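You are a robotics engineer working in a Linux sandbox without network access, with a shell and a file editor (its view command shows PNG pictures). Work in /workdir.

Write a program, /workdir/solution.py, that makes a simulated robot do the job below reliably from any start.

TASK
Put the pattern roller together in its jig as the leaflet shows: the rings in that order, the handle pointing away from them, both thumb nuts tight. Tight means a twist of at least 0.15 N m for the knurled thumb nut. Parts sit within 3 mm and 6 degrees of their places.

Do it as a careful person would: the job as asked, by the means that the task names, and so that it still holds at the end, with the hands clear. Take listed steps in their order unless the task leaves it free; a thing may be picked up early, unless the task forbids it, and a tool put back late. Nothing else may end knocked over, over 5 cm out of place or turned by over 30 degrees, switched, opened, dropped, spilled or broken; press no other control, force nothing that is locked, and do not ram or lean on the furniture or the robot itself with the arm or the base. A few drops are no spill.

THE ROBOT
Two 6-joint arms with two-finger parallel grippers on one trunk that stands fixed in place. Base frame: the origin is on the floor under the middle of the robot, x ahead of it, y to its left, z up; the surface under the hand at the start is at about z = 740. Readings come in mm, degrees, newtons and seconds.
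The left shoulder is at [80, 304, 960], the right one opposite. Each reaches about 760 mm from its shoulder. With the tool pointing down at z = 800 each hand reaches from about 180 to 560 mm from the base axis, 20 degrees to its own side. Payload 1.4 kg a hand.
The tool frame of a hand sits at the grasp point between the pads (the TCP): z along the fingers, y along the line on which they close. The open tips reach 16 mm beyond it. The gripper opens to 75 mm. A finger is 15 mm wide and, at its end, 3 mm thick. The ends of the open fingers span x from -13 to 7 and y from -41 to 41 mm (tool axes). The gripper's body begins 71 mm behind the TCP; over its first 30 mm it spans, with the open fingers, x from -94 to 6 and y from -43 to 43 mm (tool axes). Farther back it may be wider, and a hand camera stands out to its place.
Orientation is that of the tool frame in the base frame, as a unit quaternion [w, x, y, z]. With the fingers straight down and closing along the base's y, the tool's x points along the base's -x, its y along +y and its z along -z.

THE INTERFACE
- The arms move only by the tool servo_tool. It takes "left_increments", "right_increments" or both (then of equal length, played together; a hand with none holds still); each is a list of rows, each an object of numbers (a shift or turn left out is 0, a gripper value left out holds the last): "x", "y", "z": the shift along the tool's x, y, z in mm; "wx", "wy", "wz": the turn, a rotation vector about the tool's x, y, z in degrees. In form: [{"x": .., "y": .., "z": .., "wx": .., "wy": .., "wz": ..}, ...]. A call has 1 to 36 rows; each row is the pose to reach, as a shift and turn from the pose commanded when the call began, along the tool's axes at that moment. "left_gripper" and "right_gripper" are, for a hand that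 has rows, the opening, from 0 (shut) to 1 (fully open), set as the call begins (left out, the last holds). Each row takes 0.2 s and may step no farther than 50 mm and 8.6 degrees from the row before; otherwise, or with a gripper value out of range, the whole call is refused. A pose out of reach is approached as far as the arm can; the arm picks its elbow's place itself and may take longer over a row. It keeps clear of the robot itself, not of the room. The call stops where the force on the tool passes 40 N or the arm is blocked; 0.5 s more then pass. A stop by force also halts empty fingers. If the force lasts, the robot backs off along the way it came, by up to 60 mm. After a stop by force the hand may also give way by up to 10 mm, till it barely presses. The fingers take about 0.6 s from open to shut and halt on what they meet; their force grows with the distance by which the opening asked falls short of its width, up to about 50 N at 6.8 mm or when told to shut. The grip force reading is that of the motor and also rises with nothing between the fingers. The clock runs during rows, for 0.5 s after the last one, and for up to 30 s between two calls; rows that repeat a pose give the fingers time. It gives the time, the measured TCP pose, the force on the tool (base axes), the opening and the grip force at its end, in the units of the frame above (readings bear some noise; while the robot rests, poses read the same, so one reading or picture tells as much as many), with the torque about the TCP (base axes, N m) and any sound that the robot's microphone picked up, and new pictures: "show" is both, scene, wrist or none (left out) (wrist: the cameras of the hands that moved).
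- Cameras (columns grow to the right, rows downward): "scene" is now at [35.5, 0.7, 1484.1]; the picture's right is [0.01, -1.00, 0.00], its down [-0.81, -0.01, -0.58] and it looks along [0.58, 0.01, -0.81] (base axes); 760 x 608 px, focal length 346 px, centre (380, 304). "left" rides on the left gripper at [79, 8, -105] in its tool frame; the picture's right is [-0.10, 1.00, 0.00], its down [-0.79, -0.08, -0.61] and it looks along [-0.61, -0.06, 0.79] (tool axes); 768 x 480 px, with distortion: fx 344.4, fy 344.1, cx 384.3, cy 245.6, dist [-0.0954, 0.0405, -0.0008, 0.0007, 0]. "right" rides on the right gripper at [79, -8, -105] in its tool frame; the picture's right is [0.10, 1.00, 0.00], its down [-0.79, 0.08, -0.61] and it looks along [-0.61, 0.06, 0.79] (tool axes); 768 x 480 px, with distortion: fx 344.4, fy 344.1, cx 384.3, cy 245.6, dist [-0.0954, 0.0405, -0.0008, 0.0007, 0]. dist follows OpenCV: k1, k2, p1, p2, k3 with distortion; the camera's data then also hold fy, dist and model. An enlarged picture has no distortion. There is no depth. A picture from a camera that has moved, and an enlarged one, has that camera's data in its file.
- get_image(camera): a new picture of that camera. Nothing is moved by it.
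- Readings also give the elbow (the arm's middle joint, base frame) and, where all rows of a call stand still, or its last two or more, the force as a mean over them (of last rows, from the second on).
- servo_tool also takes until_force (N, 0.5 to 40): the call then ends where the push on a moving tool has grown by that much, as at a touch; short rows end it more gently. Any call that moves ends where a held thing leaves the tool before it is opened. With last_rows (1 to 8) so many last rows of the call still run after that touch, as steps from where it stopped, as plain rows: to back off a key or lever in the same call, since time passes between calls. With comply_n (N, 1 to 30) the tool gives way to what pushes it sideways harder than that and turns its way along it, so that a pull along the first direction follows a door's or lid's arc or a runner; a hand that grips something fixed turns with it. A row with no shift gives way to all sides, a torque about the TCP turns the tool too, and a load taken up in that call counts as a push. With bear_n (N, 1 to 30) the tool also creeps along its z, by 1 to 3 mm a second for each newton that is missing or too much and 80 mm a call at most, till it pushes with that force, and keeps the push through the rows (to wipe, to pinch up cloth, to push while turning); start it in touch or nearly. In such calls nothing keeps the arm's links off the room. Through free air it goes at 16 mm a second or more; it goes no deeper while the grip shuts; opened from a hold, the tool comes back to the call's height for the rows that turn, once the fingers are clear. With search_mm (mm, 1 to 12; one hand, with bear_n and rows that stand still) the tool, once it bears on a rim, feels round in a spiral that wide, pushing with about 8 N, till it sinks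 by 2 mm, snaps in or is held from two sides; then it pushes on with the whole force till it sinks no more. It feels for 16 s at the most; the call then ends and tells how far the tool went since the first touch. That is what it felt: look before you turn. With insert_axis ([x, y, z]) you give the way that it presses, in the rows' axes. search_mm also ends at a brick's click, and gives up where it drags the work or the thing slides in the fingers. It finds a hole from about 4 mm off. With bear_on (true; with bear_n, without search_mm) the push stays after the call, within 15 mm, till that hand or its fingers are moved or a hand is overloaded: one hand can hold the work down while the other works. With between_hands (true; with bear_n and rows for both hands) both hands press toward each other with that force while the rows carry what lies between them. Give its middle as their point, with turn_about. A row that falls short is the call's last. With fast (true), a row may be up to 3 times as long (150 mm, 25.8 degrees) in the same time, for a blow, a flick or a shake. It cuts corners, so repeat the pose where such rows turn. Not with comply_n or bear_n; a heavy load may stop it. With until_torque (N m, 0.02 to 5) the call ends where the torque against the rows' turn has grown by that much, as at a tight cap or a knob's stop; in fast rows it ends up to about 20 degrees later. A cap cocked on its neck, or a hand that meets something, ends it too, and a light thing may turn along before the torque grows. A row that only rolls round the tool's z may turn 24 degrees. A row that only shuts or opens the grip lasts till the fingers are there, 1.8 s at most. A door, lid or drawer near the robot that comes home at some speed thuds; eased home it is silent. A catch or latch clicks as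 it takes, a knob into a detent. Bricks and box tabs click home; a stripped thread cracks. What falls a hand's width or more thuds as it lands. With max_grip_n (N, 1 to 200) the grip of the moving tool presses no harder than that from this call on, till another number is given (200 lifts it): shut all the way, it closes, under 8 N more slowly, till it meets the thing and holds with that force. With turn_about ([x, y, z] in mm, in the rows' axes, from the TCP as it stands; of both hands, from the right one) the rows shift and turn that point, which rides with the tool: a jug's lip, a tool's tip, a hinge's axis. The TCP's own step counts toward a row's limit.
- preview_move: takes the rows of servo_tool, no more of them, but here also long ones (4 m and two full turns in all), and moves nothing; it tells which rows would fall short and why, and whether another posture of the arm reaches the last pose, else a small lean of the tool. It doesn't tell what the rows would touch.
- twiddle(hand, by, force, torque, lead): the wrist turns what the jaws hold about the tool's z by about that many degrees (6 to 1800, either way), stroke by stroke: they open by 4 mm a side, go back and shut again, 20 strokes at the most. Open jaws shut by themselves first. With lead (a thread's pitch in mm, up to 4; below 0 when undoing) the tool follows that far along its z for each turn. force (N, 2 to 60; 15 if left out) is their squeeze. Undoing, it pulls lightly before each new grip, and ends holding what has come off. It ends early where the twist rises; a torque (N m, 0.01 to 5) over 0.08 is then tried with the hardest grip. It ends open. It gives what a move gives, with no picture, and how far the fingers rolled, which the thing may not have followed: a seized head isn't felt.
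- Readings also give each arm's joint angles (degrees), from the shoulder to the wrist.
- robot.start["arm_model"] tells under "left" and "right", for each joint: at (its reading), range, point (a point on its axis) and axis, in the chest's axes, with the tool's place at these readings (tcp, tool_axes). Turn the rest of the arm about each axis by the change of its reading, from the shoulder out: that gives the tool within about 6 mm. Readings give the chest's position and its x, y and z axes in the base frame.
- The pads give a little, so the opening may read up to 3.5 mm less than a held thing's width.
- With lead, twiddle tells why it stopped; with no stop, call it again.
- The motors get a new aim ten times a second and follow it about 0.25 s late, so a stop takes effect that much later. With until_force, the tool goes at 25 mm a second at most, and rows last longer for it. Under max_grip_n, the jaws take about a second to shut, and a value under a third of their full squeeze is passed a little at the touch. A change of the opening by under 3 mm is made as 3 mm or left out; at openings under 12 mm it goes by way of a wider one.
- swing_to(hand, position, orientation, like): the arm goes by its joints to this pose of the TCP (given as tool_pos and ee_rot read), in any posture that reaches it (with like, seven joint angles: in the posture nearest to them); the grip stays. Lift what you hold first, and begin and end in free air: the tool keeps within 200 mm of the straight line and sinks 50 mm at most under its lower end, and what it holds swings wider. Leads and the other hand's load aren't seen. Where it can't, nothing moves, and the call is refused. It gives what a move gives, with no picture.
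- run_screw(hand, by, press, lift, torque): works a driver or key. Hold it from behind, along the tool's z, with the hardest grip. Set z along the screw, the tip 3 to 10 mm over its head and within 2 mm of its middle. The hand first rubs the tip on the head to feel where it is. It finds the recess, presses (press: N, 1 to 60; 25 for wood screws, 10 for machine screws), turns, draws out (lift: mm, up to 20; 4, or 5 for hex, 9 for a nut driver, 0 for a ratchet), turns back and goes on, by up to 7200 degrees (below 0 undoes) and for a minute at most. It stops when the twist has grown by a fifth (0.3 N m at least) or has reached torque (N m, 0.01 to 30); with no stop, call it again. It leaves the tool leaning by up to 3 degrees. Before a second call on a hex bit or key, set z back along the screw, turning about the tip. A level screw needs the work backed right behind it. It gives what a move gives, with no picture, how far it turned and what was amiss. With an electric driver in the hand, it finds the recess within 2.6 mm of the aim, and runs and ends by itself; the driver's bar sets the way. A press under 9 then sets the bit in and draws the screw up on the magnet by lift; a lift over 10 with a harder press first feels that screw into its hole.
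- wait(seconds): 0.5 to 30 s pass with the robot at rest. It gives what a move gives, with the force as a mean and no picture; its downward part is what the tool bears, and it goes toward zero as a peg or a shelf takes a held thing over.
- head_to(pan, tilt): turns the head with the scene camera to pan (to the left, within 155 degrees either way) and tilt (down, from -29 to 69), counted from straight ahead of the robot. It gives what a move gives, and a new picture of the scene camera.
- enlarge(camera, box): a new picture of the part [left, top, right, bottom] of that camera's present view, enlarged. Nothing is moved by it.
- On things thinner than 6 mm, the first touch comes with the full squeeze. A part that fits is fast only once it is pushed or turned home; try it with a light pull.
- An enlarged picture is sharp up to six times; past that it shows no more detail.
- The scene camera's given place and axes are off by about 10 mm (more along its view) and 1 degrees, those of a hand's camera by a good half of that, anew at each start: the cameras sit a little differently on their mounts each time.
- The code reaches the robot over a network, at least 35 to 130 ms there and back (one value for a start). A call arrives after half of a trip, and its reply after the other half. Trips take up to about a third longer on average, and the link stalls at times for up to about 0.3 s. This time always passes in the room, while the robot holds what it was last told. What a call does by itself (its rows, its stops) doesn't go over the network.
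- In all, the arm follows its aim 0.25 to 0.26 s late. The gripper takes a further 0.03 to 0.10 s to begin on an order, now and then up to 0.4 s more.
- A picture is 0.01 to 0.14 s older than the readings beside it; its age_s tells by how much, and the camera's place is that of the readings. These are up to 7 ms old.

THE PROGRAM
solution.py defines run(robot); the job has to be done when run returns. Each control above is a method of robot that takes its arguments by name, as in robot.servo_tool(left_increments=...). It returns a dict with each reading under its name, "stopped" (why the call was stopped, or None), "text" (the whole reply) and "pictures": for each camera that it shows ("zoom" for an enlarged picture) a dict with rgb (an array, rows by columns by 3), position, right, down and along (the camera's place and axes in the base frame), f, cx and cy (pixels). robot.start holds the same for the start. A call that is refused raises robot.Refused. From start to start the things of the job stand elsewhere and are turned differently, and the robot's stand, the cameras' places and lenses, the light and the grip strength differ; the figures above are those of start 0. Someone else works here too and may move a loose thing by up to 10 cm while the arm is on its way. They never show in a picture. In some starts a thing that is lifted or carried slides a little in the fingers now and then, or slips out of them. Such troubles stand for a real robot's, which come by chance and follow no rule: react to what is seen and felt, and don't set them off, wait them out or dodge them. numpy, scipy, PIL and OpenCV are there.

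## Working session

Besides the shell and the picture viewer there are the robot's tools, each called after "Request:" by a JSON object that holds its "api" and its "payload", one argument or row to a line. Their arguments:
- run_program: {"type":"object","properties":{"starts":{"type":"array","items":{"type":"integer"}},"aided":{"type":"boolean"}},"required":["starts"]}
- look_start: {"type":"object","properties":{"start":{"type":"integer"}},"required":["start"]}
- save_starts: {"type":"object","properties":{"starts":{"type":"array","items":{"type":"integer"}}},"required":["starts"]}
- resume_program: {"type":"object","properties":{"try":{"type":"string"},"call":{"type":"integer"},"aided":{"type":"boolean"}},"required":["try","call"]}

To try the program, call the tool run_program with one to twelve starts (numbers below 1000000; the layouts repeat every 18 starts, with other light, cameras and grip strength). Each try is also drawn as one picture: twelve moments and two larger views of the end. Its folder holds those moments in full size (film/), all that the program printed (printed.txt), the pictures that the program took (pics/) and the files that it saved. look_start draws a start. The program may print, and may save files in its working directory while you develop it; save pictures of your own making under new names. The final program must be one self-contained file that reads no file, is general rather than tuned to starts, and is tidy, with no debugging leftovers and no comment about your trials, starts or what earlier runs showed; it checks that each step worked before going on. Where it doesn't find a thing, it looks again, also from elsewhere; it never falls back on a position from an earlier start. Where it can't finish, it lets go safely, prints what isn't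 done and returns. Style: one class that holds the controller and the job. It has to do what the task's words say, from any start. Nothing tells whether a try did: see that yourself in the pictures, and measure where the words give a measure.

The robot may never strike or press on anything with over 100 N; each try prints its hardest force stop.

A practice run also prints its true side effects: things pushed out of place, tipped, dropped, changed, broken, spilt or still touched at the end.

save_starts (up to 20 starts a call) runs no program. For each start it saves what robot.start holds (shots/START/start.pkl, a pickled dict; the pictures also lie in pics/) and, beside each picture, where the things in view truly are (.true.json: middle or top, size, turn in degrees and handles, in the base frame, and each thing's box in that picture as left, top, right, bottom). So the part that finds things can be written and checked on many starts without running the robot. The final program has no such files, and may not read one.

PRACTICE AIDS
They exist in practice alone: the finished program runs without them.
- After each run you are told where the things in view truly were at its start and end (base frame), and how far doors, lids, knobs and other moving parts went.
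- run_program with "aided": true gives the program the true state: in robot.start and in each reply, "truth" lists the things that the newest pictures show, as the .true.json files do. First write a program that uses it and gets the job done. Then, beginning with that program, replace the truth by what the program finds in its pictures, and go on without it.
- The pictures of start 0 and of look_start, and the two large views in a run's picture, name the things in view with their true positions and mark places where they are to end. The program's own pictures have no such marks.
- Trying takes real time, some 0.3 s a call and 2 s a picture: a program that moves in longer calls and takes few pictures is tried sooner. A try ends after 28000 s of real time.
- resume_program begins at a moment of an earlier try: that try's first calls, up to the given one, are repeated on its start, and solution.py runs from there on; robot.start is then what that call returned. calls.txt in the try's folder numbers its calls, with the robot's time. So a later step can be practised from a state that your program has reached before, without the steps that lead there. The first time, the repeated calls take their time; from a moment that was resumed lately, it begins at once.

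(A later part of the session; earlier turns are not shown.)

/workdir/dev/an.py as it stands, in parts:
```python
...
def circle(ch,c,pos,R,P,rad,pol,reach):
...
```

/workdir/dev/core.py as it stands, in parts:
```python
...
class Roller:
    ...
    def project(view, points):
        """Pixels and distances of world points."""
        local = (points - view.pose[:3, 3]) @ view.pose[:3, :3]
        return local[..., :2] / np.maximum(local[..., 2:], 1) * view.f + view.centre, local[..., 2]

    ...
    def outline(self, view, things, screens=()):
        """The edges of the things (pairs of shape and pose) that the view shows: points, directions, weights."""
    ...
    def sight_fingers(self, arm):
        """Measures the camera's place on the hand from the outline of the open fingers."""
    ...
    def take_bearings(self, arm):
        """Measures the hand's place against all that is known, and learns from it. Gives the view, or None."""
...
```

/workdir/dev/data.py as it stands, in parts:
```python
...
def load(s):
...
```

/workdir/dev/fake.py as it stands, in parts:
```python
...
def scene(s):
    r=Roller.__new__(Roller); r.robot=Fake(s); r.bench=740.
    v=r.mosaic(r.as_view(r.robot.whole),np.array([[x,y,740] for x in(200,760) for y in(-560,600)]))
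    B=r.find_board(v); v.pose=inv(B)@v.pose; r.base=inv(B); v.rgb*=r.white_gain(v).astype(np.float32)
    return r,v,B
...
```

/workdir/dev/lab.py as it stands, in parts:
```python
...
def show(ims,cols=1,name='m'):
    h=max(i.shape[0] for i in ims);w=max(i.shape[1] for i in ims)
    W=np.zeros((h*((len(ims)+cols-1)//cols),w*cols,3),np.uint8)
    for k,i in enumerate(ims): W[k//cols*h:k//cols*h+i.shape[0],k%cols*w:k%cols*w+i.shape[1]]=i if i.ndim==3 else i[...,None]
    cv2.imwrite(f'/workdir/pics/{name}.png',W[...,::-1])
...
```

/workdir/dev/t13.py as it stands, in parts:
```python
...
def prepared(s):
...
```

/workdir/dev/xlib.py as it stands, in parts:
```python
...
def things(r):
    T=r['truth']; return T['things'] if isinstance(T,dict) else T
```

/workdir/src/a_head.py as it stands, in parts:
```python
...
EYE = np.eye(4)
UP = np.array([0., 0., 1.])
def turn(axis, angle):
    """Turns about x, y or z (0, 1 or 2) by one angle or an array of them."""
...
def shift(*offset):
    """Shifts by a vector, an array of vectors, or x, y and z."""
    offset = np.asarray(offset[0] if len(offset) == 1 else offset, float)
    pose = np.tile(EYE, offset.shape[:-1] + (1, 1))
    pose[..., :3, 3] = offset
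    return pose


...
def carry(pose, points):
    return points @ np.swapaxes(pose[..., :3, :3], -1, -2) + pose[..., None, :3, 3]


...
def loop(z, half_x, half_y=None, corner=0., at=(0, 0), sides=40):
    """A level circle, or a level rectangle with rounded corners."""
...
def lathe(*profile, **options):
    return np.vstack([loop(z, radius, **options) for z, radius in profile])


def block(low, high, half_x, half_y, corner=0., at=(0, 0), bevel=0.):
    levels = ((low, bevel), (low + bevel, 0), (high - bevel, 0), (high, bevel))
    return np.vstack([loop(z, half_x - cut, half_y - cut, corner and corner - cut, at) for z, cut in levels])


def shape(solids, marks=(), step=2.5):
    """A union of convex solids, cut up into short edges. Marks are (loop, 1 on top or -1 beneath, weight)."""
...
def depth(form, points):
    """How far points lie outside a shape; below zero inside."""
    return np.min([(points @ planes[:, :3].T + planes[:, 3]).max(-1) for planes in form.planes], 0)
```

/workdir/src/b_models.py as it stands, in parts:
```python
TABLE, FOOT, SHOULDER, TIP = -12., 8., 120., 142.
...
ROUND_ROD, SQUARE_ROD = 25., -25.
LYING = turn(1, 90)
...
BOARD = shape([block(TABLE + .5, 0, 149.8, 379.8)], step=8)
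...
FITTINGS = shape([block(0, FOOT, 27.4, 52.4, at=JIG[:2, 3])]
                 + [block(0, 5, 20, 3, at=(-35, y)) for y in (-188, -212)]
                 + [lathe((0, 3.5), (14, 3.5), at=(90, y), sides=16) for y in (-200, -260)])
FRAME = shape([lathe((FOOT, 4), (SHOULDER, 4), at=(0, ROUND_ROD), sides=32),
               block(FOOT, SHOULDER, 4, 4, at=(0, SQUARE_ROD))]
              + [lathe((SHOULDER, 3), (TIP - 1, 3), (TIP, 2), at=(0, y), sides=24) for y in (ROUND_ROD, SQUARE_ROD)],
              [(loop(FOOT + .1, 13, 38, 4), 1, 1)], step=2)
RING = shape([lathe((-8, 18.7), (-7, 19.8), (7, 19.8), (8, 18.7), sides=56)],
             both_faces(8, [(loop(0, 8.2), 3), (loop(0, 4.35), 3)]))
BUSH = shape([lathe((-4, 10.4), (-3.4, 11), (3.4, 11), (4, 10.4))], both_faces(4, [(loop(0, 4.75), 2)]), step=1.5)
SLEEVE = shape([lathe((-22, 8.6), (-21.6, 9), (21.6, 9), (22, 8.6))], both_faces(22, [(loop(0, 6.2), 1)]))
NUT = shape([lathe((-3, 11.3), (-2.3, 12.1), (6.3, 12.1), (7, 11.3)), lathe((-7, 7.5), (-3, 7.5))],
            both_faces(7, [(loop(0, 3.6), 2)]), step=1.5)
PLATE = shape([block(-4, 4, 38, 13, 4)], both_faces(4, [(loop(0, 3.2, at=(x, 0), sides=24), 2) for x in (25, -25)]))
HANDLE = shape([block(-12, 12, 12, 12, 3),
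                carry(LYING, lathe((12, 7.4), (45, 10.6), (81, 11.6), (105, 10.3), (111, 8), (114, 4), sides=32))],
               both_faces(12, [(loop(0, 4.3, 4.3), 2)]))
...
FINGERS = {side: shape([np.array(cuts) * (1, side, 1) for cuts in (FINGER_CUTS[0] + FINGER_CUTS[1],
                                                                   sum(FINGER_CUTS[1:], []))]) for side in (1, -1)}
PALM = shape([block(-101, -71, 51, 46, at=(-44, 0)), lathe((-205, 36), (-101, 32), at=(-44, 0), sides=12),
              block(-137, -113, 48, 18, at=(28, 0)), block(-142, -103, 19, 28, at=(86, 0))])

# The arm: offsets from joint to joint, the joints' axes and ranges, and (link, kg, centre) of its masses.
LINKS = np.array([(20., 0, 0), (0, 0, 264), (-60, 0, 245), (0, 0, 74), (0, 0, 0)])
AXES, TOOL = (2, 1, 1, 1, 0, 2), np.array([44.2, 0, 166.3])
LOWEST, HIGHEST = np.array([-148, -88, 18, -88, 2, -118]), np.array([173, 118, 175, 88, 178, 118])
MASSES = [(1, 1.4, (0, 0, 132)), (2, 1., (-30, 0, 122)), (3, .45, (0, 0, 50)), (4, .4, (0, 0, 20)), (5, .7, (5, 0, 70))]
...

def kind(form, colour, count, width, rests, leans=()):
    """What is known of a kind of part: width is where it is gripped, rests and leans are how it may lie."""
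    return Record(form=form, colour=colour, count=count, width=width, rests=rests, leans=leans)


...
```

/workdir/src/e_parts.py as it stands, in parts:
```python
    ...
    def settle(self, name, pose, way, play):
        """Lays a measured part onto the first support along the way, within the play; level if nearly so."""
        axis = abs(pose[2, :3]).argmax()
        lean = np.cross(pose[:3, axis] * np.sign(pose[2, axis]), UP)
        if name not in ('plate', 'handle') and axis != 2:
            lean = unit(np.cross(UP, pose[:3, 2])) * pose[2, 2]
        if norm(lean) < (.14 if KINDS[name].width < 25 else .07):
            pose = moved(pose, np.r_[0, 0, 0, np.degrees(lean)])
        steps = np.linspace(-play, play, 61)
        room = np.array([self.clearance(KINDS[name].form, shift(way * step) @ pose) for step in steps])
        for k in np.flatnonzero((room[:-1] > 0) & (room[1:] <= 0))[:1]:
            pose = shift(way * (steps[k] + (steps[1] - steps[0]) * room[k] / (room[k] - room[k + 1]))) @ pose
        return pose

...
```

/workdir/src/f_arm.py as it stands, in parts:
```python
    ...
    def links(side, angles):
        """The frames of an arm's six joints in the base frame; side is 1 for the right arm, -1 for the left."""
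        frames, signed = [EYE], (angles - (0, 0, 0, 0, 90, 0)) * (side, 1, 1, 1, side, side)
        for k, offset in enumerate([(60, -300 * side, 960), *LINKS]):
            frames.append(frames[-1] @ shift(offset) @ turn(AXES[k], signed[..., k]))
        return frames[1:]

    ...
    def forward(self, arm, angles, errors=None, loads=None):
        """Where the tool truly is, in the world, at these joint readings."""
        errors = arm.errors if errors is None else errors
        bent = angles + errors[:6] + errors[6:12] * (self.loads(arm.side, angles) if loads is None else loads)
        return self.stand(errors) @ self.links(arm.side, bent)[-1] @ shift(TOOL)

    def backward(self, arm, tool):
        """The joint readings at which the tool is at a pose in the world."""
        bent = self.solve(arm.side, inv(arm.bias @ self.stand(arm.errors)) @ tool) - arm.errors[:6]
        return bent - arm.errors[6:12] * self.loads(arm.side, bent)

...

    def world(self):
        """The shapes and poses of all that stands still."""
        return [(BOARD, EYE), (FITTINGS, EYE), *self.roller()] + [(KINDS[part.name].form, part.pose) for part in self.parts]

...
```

View /workdir/pics/m.png

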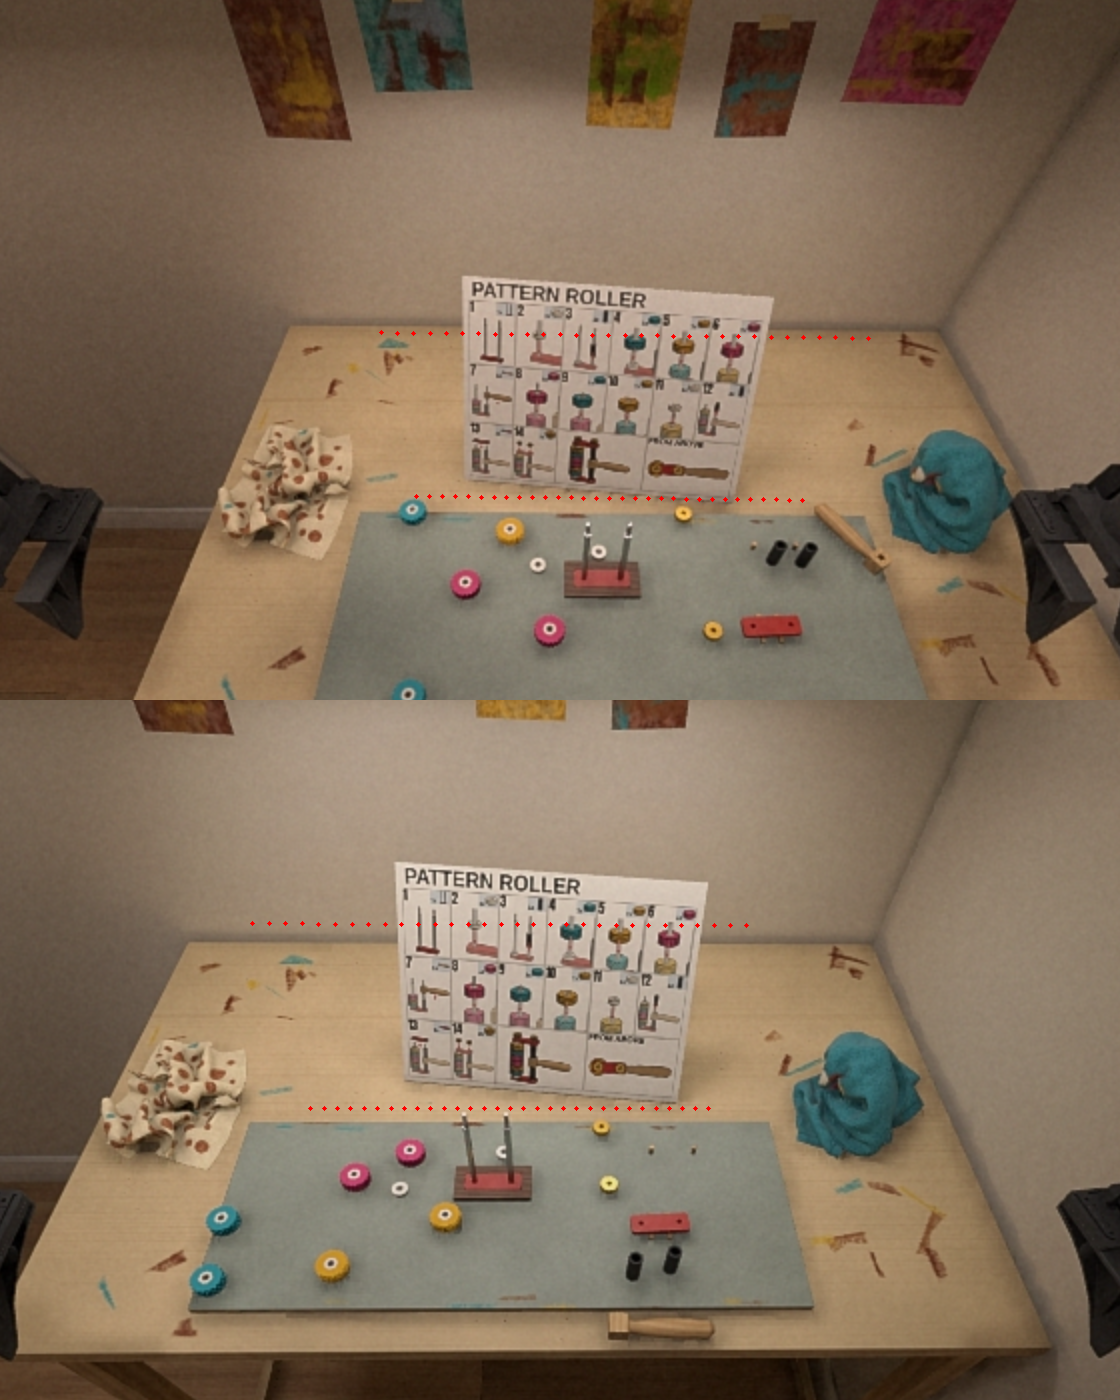

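```bash
cd /workdir && python3 - <<'E'
s=open('src/b_models.py').read()
a=s.index("def kind(form")
s=s[:a]+'''# What the hands keep out of: the leaflet, the things at the table's ends and, in the base frame, the robot.
BACKDROP = shape([np.array([(x, y, z) for y in (-300, 300) for x, z in ((180, TABLE), (295, 245), (440, 245), (440, TABLE))])]
                 + [block(TABLE, 105, 200, 120, at=(260, y)) for y in (-535, 535)], step=500)
TRUNK = shape([block(700, 880, 150, 600), lathe((700, 70), (1500, 70), sides=12)]
              + [lathe((700, 92), (1080, 92), at=(60, y), sides=12) for y in (-300, 300)], step=500)
MARGINS = np.array([2., 4, 7, 12, 22])
CELL, FLOOR_PLAN = 1.5, np.mgrid[-600:460:1.5, -700:700:1.5].astype(np.float32)
PARKED = np.array([-35, -1.5, 97, 84.5, 90, -35])
PAD, STANDOFF = np.array([-.5, 0, 6]), 55.


def kind(form, colour, count, width, rests, leans=(), holds=None, twins=None):
    """What is known of a kind of part.

    Rests and leans are how it may lie, holds the frames on whose y the fingers close across its width,
    twins the turns that make no difference to it."""
    spins = turn(2, np.arange(0, 360, 10))
    return Record(form=form, colour=colour, count=count, width=width, rests=rests, leans=leans,
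                  half=form.corners[:, 2].max(), round=holds is None, holds=spins if holds is None else np.array(holds),
                  twins=np.array([*spins, *spins @ FLIP] if twins is None else twins))


FLIP, ABOUT_TURN = turn(0, 180), turn(2, 180)
AROUND, HALF_AROUND = np.arange(0, 360, 30), np.arange(0, 180, 15)
DISC_RESTS = [EYE, *turn(2, HALF_AROUND) @ LYING]
DISC_LEANS = [*turn(2, AROUND) @ turn(1, 18), *turn(2, AROUND) @ turn(1, 35)]
KINDS = {
    'teal ring': kind(RING, 'teal', 2, 40, DISC_RESTS, DISC_LEANS),
    'pink ring': kind(RING, 'pink', 2, 40, DISC_RESTS, DISC_LEANS),
    'yellow ring': kind(RING, 'yellow', 2, 40, DISC_RESTS, DISC_LEANS),
    'sleeve': kind(SLEEVE, 'black', 2, 18, DISC_RESTS),
    'plate': kind(PLATE, 'red', 1, 26, [*turn(2, np.arange(0, 180, 6)), *turn(2, np.arange(0, 180, 10)) @ turn(0, 90)],
                  holds=[EYE, ABOUT_TURN], twins=[EYE, FLIP, ABOUT_TURN, FLIP @ ABOUT_TURN]),
    'handle': kind(HANDLE, 'wood', 1, 22, [pose @ turn(0, roll) for pose in turn(2, np.arange(0, 360, 6)) for roll in (0, 90)],
                   holds=[shift(x, 0, 0) @ turn(0, roll) @ way for x in (38, 58) for roll in HALF_AROUND
                          for way in (EYE, ABOUT_TURN)], twins=[EYE, FLIP]),
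    'nut': kind(NUT, 'brass', 2, 24, [EYE, FLIP, *turn(2, np.arange(0, 360, 20)) @ LYING],
                [*turn(2, AROUND) @ turn(1, 30), *turn(2, AROUND) @ turn(1, 150)], twins=turn(2, np.arange(0, 360, 10))),
    'bush': kind(BUSH, 'white', 2, 22, DISC_RESTS, DISC_LEANS),
}

# The leaflet's steps: each part with its place on the frame.
STEPS = [Record(name=name, pose=shift(0, y, z) @ turn(2, -90)) for name, y, z in [
    ('bush', ROUND_ROD, 12), ('sleeve', SQUARE_ROD, 30), ('teal ring', ROUND_ROD, 24), ('yellow ring', ROUND_ROD, 40),
    ('pink ring', ROUND_ROD, 56), ('handle', SQUARE_ROD, 64), ('pink ring', ROUND_ROD, 72), ('teal ring', ROUND_ROD, 88),
    ('yellow ring', ROUND_ROD, 104), ('bush', ROUND_ROD, 116), ('sleeve', SQUARE_ROD, 98), ('plate', 0, 124),
    ('nut', ROUND_ROD, 135), ('nut', SQUARE_ROD, 135)]]


'''
s=s.replace("np.array([-148, -88, 18, -88, 2, -118])","np.array([-148, -88, 25, -88, 2, -118])")
open('src/b_models.py','w').write(s)
s=open('src/a_head.py').read()
s+='''

def crust(form, spacing):
    """Points all over a shape's surface."""
    low, high = form.corners.min(0), form.corners.max(0)
    grid = np.stack(np.meshgrid(*map(np.arange, low + .1, high, [1.5] * 3)), -1).reshape(-1, 3)
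    outside = depth(form, grid)
    points = np.vstack([form.corners, grid[(outside < 0) & (outside > -1.6)]])
    return np.vstack([form.corners, points[np.unique((points / spacing).round(), axis=0, return_index=True)[1]]])
'''
open('src/a_head.py','w').write(s)
s=open('src/e_parts.py').read()
s=s.replace("if name not in ('plate', 'handle') and axis != 2:","if KINDS[name].round and axis != 2:")
open('src/e_parts.py','w').write(s)
E
cat > src/g_plan.py <<'E'

    # ---------------------------------------------------------------- keeping clear

    @staticmethod
    def stamp(maps, things, rises):
        """Height maps, one for each margin, with the things added: grown sideways by it and upward by the rise."""
        maps = maps.copy()
        for form, pose in things:
            for planes, points in zip(form.planes, form.solids):
                normal = planes[:, :3] @ pose[:3, :3].T
                corners = (carry(pose, points)[:, :2] - FLOOR_PLAN[:, 0, 0]) / CELL
                window = tuple(slice(max(0, int(low) - 22), max(0, int(high) + 22))
                               for low, high in zip(corners.min(0), corners.max(0)))
                spare = normal @ pose[:3, 3] - planes[:, 3] - np.moveaxis(FLOOR_PLAN, 0, -1)[window] @ normal[:, :2].T
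                steep = np.where(abs(normal[:, 2]) < 1e-6, 1e-6, normal[:, 2])
                for plan, margin, rise in zip(maps, MARGINS, rises):
                    bound = (spare + margin * norm(normal[:, :2], axis=1) + rise * abs(steep)) / steep
                    top, bottom = bound[..., steep > 0].min(-1), bound[..., steep < 0].max(-1)
                    plan[window] = np.where(top >= bottom, np.maximum(plan[window], top), plan[window])
        return maps

    def map_room(self):
        rises = np.maximum(MARGINS - 12, 0)
        table = (TABLE + rises[:, None, None] + 0 * FLOOR_PLAN[0]).astype(np.float32)
        self.room = self.stamp(table, [(BOARD, EYE), (FITTINGS, EYE), (BACKDROP, EYE), (TRUNK, self.base)], rises)

    def relief(self, without=None, seated=None):
        """The height maps of the room as it is, or without a loose part, or with other parts seated."""
        return self.stamp(self.room, self.roller(seated) + self.loose(without), MARGINS / 2)

    @staticmethod
    def cloud(opening, load=None):
        """Points on the hand and its load, each with how far it has to stay above things."""
        fingers = [FINGER_CRUST * (1, side, 1) + (0, side * opening / 2, 0) for side in (1, -1)]
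        points = np.vstack([PALM_CRUST, *fingers])
        points = np.c_[points, np.interp(points[:, 2], (-90, 0), (6, .4))]
        if load:
            skin = carry(load.pose, KINDS[load.name].form.skin)
            points = np.vstack([points, np.c_[skin, np.full(len(skin), -1)]])
        return points.astype(np.float32)

    @staticmethod
    def margin(points, maps):
        """For each set of points, the widest of the margins that it keeps; 0 if none."""
        row, column = (np.clip(((points[..., k] - FLOOR_PLAN[k, 0, 0]) / CELL + .5).astype(np.int32), 0,
                               maps.shape[k + 1] - 1) for k in (0, 1))
        kept, (owner, point) = np.full(len(points), MARGINS[-1]), np.nonzero(points[..., 2] < maps[-1][row, column])
        row, column, height = row[owner, point], column[owner, point], points[owner, point, 2]
        for plan, less in zip(maps[::-1], [*MARGINS[-2::-1], 0]):
            kept[owner[height < plan[row, column]]] = less
        return kept

    def leeway(self, arm, angles, cloud, maps):
        """The margins that hand, wrist and forearm keep at these joint readings."""
        tools, kept = (arm.bias @ self.forward(arm, angles)).astype(np.float32), np.zeros(len(angles))
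        for k in range(0, len(tools), 100):
            points = carry(tools[k:k + 100], cloud[:, :3])
            points[..., 2] -= cloud[:, 3]
            kept[k:k + 100] = self.margin(points, maps)
        elbow, wrist, hand = ((self.base @ frame)[:, None, :3, 3] for frame in self.links(arm.side, angles)[2:5])
        spine = np.stack([wrist, (wrist + hand) / 2, .8 * wrist + .2 * elbow, .6 * wrist + .4 * elbow], 1)
        belly = (spine + loop(-36, 26, sides=6)).reshape(len(angles), 24, 3)
        return kept * (self.margin(belly, maps) >= 12)

    def rate(self, arm, stages, cloud, maps):
        """From 0 to 1: how much play joints and hand have at the worst of the stages, for each choice of poses."""
        shape_of, stages = stages[0].shape[:-2], [tools.reshape(-1, 4, 4) for tools in stages]
        key = (stages[0][:, :3] * (100, 100, 100, 2) + .137).round().reshape(-1, 12) @ np.cos(np.arange(12.) ** 2)
        _, first, copies = np.unique(key.round(6), return_index=True, return_inverse=True)
        quality, postures = 1. * (stages[0][first, 2, 2] < .1), np.zeros((len(stages), len(first), 6))
        for angles, tools in zip(postures, stages):
            live = quality > 0
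            angles[live] = self.backward(arm, tools[first[live]])
            spare = np.minimum(angles - LOWEST, HIGHEST - angles).min(1)
            quality = np.minimum(quality, np.sqrt(np.clip((spare - 2) / 22, 0, 1)))
        ease = np.ones(len(first))
        for angles in postures:
            live = quality * ease > 0
            kept = self.leeway(arm, angles[live], cloud, maps)
            ease[live] = np.minimum(ease[live], np.interp(kept, (0, 2, 4, 7, 12), (0, .25, .6, .9, 1)))
        for name, tool in self.shunned:
            if name == arm.name:
                for tools in stages:
                    ease[norm((tools[first] - tool)[:, :3] / (.4, .4, .4, 25), axis=(1, 2)) < 1] *= .3
        return (quality * ease)[copies].reshape(shape_of)

    # ---------------------------------------------------------------- choosing grasps

    @staticmethod
    def grasps(name, pose):
        """Poses of the tool in the frame of a part that lies so, with the fingertips just clear of its support."""
        known = KINDS[name]
        up = pose[2, :3]
        upright = known.round and abs(up[2]) > .7
        up = UP * np.sign(up[2]) if upright else up
        grasps = (known.holds[:, None] @ turn(1, np.arange(0, 360, 5)) @ shift(-PAD)).reshape(-1, 4, 4)
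        grasps = grasps[(grasps[:, :3, 2] @ up < -.6) & (abs(grasps[:, :3, 1] @ up) < .3)]
        heights = known.form.corners @ up
        tips = np.array([(x, side * (known.width / 2 + 8), 16) for x in (-7, 6.5) for side in (1, -1)])
        lift = max(heights.min() + 1.4, heights.max() - 26) - (carry(grasps, tips) @ up).min(1)
        lift = np.maximum(lift, 0)
        return (shift(lift[:, None] * up) @ grasps)[upright | (lift < 7) | (name == 'plate')]

    def rate_picks(self, arm, tools, opening, maps):
        stages = [tools @ shift(0, 0, -back) for back in (0, 14, 30, STANDOFF)] + [shift(0, 0, 25) @ tools]
        return self.rate(arm, stages, self.cloud(opening), maps)

    def rate_seats(self, arm, step, grasps, maps):
        """The quality of seating a part held by each of the grasps, for each of its twin poses."""
        known, seat = KINDS[step.name], step.pose[2, 3]
        tools = (self.frame @ step.pose @ known.twins)[None] @ grasps[:, None]

        def raised(level):
            return shift(0, 0, level - seat) @ tools

        low = seat if step.name == 'handle' else max(seat, 85)
        cloud, hover = self.cloud(known.width + 8), TIP + 8 + known.half
        stages = [raised(low), raised((low + hover) / 2), raised(hover), raised(low) @ shift(0, 0, -25),
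                  raised(low) @ shift(0, 0, -STANDOFF)]
        quality = self.rate(arm, stages, cloud, maps)
        if low > seat:
            quality[quality > 0] *= .7 + .3 * self.rate(arm, [raised(max(seat, 62))[quality > 0]], cloud, maps)
        lean = np.degrees(np.arccos(-tools[..., 2, 2].clip(-1, 1))) * np.sign(tools[..., 2, 0] * -1)
        return quality * (1 - .003 * abs(lean - 22))

    def pick_options(self, part, maps):
        """The grasps for a loose part and, for each arm, their qualities and the openings they need."""
        grasps, options = self.grasps(part.name, part.pose), []
        for arm in self.arms:
            openings = KINDS[part.name].width + np.array([15, 8])
            quality = np.array([share * self.rate_picks(arm, part.pose @ grasps, opening, maps)
                                for share, opening in zip((1, .7), openings)])
            options.append((arm, quality.max(0), openings[quality.argmax(0)]))
        return grasps, options

    def plan_direct(self, part, step):
        """The best way to take a loose part straight to its seat."""
        maps, plans = self.relief(part), [Record(quality=0.)]
        grasps, options = self.pick_options(part, maps)
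        for arm, quality, openings in options:
            live = np.flatnonzero(quality)
            if len(live):
                both = quality[live] * self.rate_seats(arm, step, grasps[live], maps).max(1)
                k = live[both.argmax()]
                plans.append(Record(quality=both.max(), arm=arm, part=part, grasp=grasps[k], opening=openings[k], spot=None))
        return max(plans, key=lambda plan: plan.quality)

    def free_spots(self, name, attitude, count, maps):
        """Poses on the board, in this attitude and turned at random, that have room around them."""
        form = KINDS[name].form
        height = -carry(attitude, form.corners)[:, 2].min()
        places = self.dice.uniform((-130, -360, height), (130, 360, height), (8 * count, 3))
        spots = shift(places) @ turn(2, self.dice.uniform(0, 360, len(places))) @ attitude
        skin = carry(spots, form.skin)
        inside = (abs(skin[..., :2]) < (135, 365)).all((1, 2))
        return spots[inside & (self.margin(skin * (1, 1, 0) + 3 * UP, maps) >= 12)][:count]

    def plan_relay(self, part, step):
        """The best way to lay a loose part down elsewhere, so that it can be taken to its seat from there."""
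        known = KINDS[part.name]
        now, later = self.relief(part), self.relief(part, STEPS[:STEPS.index(step)])
        grasps, options = self.pick_options(part, now)
        best = Record(quality=0.)
        for attitude in turn(0, [0, 90, 180, 270] if part.name == 'handle' else [0, 180]):
            next_grasps = self.grasps(part.name, attitude)
            onward = [self.rate_seats(arm, step, next_grasps, later).max(1) for arm in self.arms]
            if not np.any(onward) or not any(((attitude @ grasps)[quality > 0, 2, 2] < -.55).any() for _, quality, _ in options):
                continue
            for spot in self.free_spots(part.name, attitude, 120, later):
                plan = Record(quality=0.)
                for arm, quality, openings in options:
                    live = self.dice.permutation(np.flatnonzero(quality > best.quality))[:60]
                    both = quality[live] * self.rate_picks(arm, spot @ grasps[live], known.width + 10, later)
                    if both.max(initial=0) > plan.quality:
                        k = live[both.argmax()]
                        plan = Record(quality=both.max(), arm=arm, part=part, grasp=grasps[k], opening=openings[k], spot=spot)
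                second = 0.
                for arm, quality in zip(self.arms, onward) if plan.quality > best.quality else ():
                    live = self.dice.permutation(np.flatnonzero(quality > best.quality))[:120]
                    both = quality[live] * self.rate_picks(arm, spot @ next_grasps[live], known.width + 15, later)
                    second = max(second, both.max(initial=0))
                plan.quality = min(plan.quality, second)
                best = max(best, plan, key=lambda plan: plan.quality)
                if best.quality > .6:
                    return best
        return best
E
python3 - <<'E'
s=open('/workdir/src/b_models.py').read()
s=s.replace("\n# The arm: offsets","FINGER_CRUST, PALM_CRUST = crust(FINGERS[1], 5), crust(PALM, 8)\n\n# The arm: offsets")
s=s.replace("STEPS = [Record(name=name, pose=shift(0, y, z) @ turn(2, -90)) for name, y, z in [","STEPS = [Record(index=index, name=name, pose=shift(0, y, z) @ turn(2, -90)) for index, (name, y, z) in enumerate([").replace("('nut', SQUARE_ROD, 135)]]","('nut', SQUARE_ROD, 135)])]")
open('/workdir/src/b_models.py','w').write(s)
s=open('/workdir/src/g_plan.py').read()
s=s.replace("STEPS[:STEPS.index(step)]","STEPS[:step.index]")
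open('/workdir/src/g_plan.py','w').write(s)
s=open('/workdir/src/f_arm.py').read()
a=s.index("    def world(self)")
s=s[:a]+'''    def loose(self, without=None):
        return [(KINDS[part.name].form, part.pose) for part in self.parts if part is not without]

    def roller(self, seated=None):
        seated = self.seated if seated is None else seated
        return [(FRAME, self.frame)] + [(KINDS[step.name].form, self.frame @ step.pose) for step in seated]

    def world(self, without=None):
        """The shapes and poses of all that stands still."""
        return [(BOARD, EYE), (FITTINGS, EYE), *self.roller(), *self.loose(without)]

    def carried(self, arm):
        return [(KINDS[arm.held.name].form, self.tool(arm) @ arm.held.pose)] if arm.held else []
'''
open('/workdir/src/f_arm.py','w').write(s)
E
cd dev && cat > t17.py <<'E'
from t13 import *
def desc(T): 
    z=T[:3,2]; y=T[:3,1]
    return 'h%4.0f l%3.0f r%3.0f'%(np.degrees(np.arctan2(-y[0],y[1])),np.degrees(np.arcsin(-T[2,0])),np.degrees(np.arcsin(y[2])))
if __name__=='__main__':
  print(len(FINGER_CRUST),len(PALM_CRUST))
  for s in map(int,sys.argv[1:]):
    r=prepared(s); r.shunned=[]; t0=time.time(); r.map_room(); print('==',s,inv(r.base)[:3,3]+[35,20,0],'%.1f'%(time.time()-t0))
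    for step in STEPS:
        t0=time.time()
        plans=[r.plan_direct(p,step) for p in r.parts if p.name==step.name]; part=[p for p in r.parts if p.name==step.name][int(np.argmax([p.quality for p in plans]))]
        plan=max(plans,key=lambda p:p.quality); line='%-11s %s %.2f'%(step.name,part.pose[:3,3].round(),plan.quality)
        if plan.quality:
            q=r.rate_seats(plan.arm,step,plan.grasp[None],r.relief(part))[0]
            line+=f' {plan.arm.name} {plan.opening} {desc(part.pose@plan.grasp)} -> {desc(step.pose@KINDS[step.name].twins[q.argmax()]@plan.grasp)} {q.max():.2f}'
        if plan.quality<.3:
            pl=r.plan_relay(part,step); line+=' RELAY %.2f'%pl.quality
            if pl.quality: line+=f' {pl.arm.name} {pl.spot[:3,3].round()}'
        print(line,'%.1fs'%(time.time()-t0)); r.parts=[p for p in r.parts if p is not part]; r.seated.append(step)
E
time python3 t17.py 18 27
```

```text
767 1425
== 18 [458.12 138.95 757.08] 0.2
bush        [-100.  120.    4.] 0.85 left 37 h  40 l 30 r -0 -> h -10 l 30 r  0 0.85 1.4s
sleeve      [ -41. -278.   22.] 0.85 left 33 h-100 l 30 r -0 -> h  10 l 30 r  0 0.85 1.4s
teal ring   [119. 237.   8.] 0.96 left 55 h   0 l 35 r -0 -> h -90 l 35 r  0 0.96 1.1s
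yellow ring [ 32. 110.   8.] 0.96 left 55 h -89 l 35 r -0 -> h -90 l 35 r  0 0.96 1.3s
pink ring   [-45. 125.   8.] 0.96 left 55 h   1 l 35 r -0 -> h -90 l 35 r  0 0.96 1.4s
handle      [ -81. -238.   12.] 0.93 right 37 h -22 l -0 r 15 -> h  90 l -0 r-75 0.93 0.5s
pink ring   [-107.  201.    8.] 0.87 left 55 h  31 l 20 r -0 -> h -80 l 20 r  0 0.87 0.8s
teal ring   [ 99. 338.   8.] 0.60 left 55 h   0 l 20 r -0 -> h -80 l 20 r  0 0.60 0.6s
yellow ring [-40. 220.   8.] 0.60 left 55 h  -0 l 20 r -0 -> h -80 l 20 r  0 0.60 0.8s
bush        [121.  36.   4.] 0.12 left 37 h  90 l  5 r -0 -> h -20 l  5 r  0 0.16 RELAY 0.16 left [ 28. 165.   4.] 6.2s
sleeve      [  69. -314.   22.] 0.84 right 33 h   6 l 45 r  0 -> h  10 l 45 r  0 0.84 0.7s
plate       [ -35. -200.    9.] 0.93 left 41 h -87 l 40 r  0 -> h -90 l 40 r  0 0.93 0.6s
nut         [-56. -70.   7.] 0.24 left 39 h  -0 l 30 r  0 -> h -80 l 30 r  0 0.24 RELAY 0.24 left [102. 217.   7.] 8.3s
nut         [-122.   49.    7.] 0.25 left 39 h  51 l 25 r -0 -> h -80 l 25 r  0 0.25 RELAY 0.25 left [ 68. 313.   7.] 7.1s
== 27 [585.    90.07 750.67] 0.1
bush        [ 24. 145.   4.] 0.85 left 37 h   1 l 30 r  0 -> h -10 l 30 r  0 0.85 0.9s
sleeve      [-106. -160.   22.] 0.83 left 33 h   3 l 40 r  0 -> h  -0 l 40 r  0 0.83 1.4s
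teal ring   [-28. 366.   8.] 0.95 left 55 h   1 l 40 r -0 -> h -70 l 40 r  0 0.95 1.3s
yellow ring [-96. 213.   8.] 0.95 left 55 h  -1 l 40 r -0 -> h -70 l 40 r  0 0.95 1.3s
pink ring   [ 84. 137.   8.] 0.95 left 55 h   1 l 40 r -0 -> h -70 l 40 r  0 0.95 1.0s
handle      [-175. -139.   -0.] 0.82 right 37 h  87 l -0 r 15 -> h  90 l -0 r-75 0.93 0.6s
pink ring   [ 42. 207.   8.] 0.85 left 55 h  -1 l 35 r -0 -> h -60 l 35 r  0 0.85 0.6s
teal ring   [-115.  361.    8.] 0.59 left 55 h   2 l 30 r -0 -> h -20 l 30 r  0 0.59 0.8s
yellow ring [-24.  79.   8.] 0.59 left 55 h -30 l 30 r -0 -> h -30 l 30 r  0 0.59 0.7s
bush        [87.  7.  4.] 0.00 RELAY 0.00 1.0s
sleeve      [ -97. -208.   22.] 0.86 left 33 h -83 l 35 r -0 -> h -10 l 35 r  0 0.86 0.8s
plate       [ -35. -200.    9.] 0.00 RELAY 0.00 4.4s
nut         [  27. -137.    7.] 0.00 RELAY 0.24 right [ -60. -121.    7.] 3.9s
nut         [ 128. -131.    7.] 0.00 RELAY 0.22 right [-30.  -7.   7.] 3.2s
real	0m57.866s
user	0m56.141s
sys	0m0.680s
```

```bash
cd /workdir/dev && cat > t18.py <<'E'
from t13 import *
def calibrated(s):
    r=prepared(s); r.views=[]
    for arm in r.arms:
        for t,p,rd,k in sorted(r.robot.o,key=lambda o:not o[0].startswith('fing')):
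            if not t.endswith(arm.name): continue
            r.state=rd; r.robot.enlarge=lambda **k:{'pictures':{'zoom':p}}
            if t.startswith('fing'): r.sight_fingers(arm); continue
            r.views.append((r.take_bearings(arm),r.fingers(arm)))
    return r
if __name__=='__main__':
  ims=[]
  for s in (18,21,27):
    r,v,B=scene(s); r=calibrated(s); P=[p.pose for p in r.parts if p.name=='handle'][0]
    for w,F in [(v,[])]+sorted([x for x in r.views if x[0]],key=lambda x:norm(r.project(x[0],P[:3,3]+50*P[:3,0])[0]-[384,150]))[:2]:
        u=r.project(w,carry(P,HANDLE.corners))[0]; c=((u.min(0)+u.max(0))/2); R=int(np.ptp(u,axis=0).max()/2+12); z=500/(2*R)
        M=np.array([[z,0,250-z*c[0]],[0,z,250-z*c[1]]]); im=cv2.warpAffine(w.rgb,M,(500,500),flags=cv2.INTER_CUBIC).clip(0,255).astype(np.uint8)
        for q in r.project(w,r.outline(w,[(HANDLE,P)])[0])[0]: cv2.circle(im,tuple((M@[*q,1]).astype(int)),1,(0,255,0),-1)
        ims.append(im)
  show(ims,3)
E
python3 t18.py
```

```text
(no output)
```

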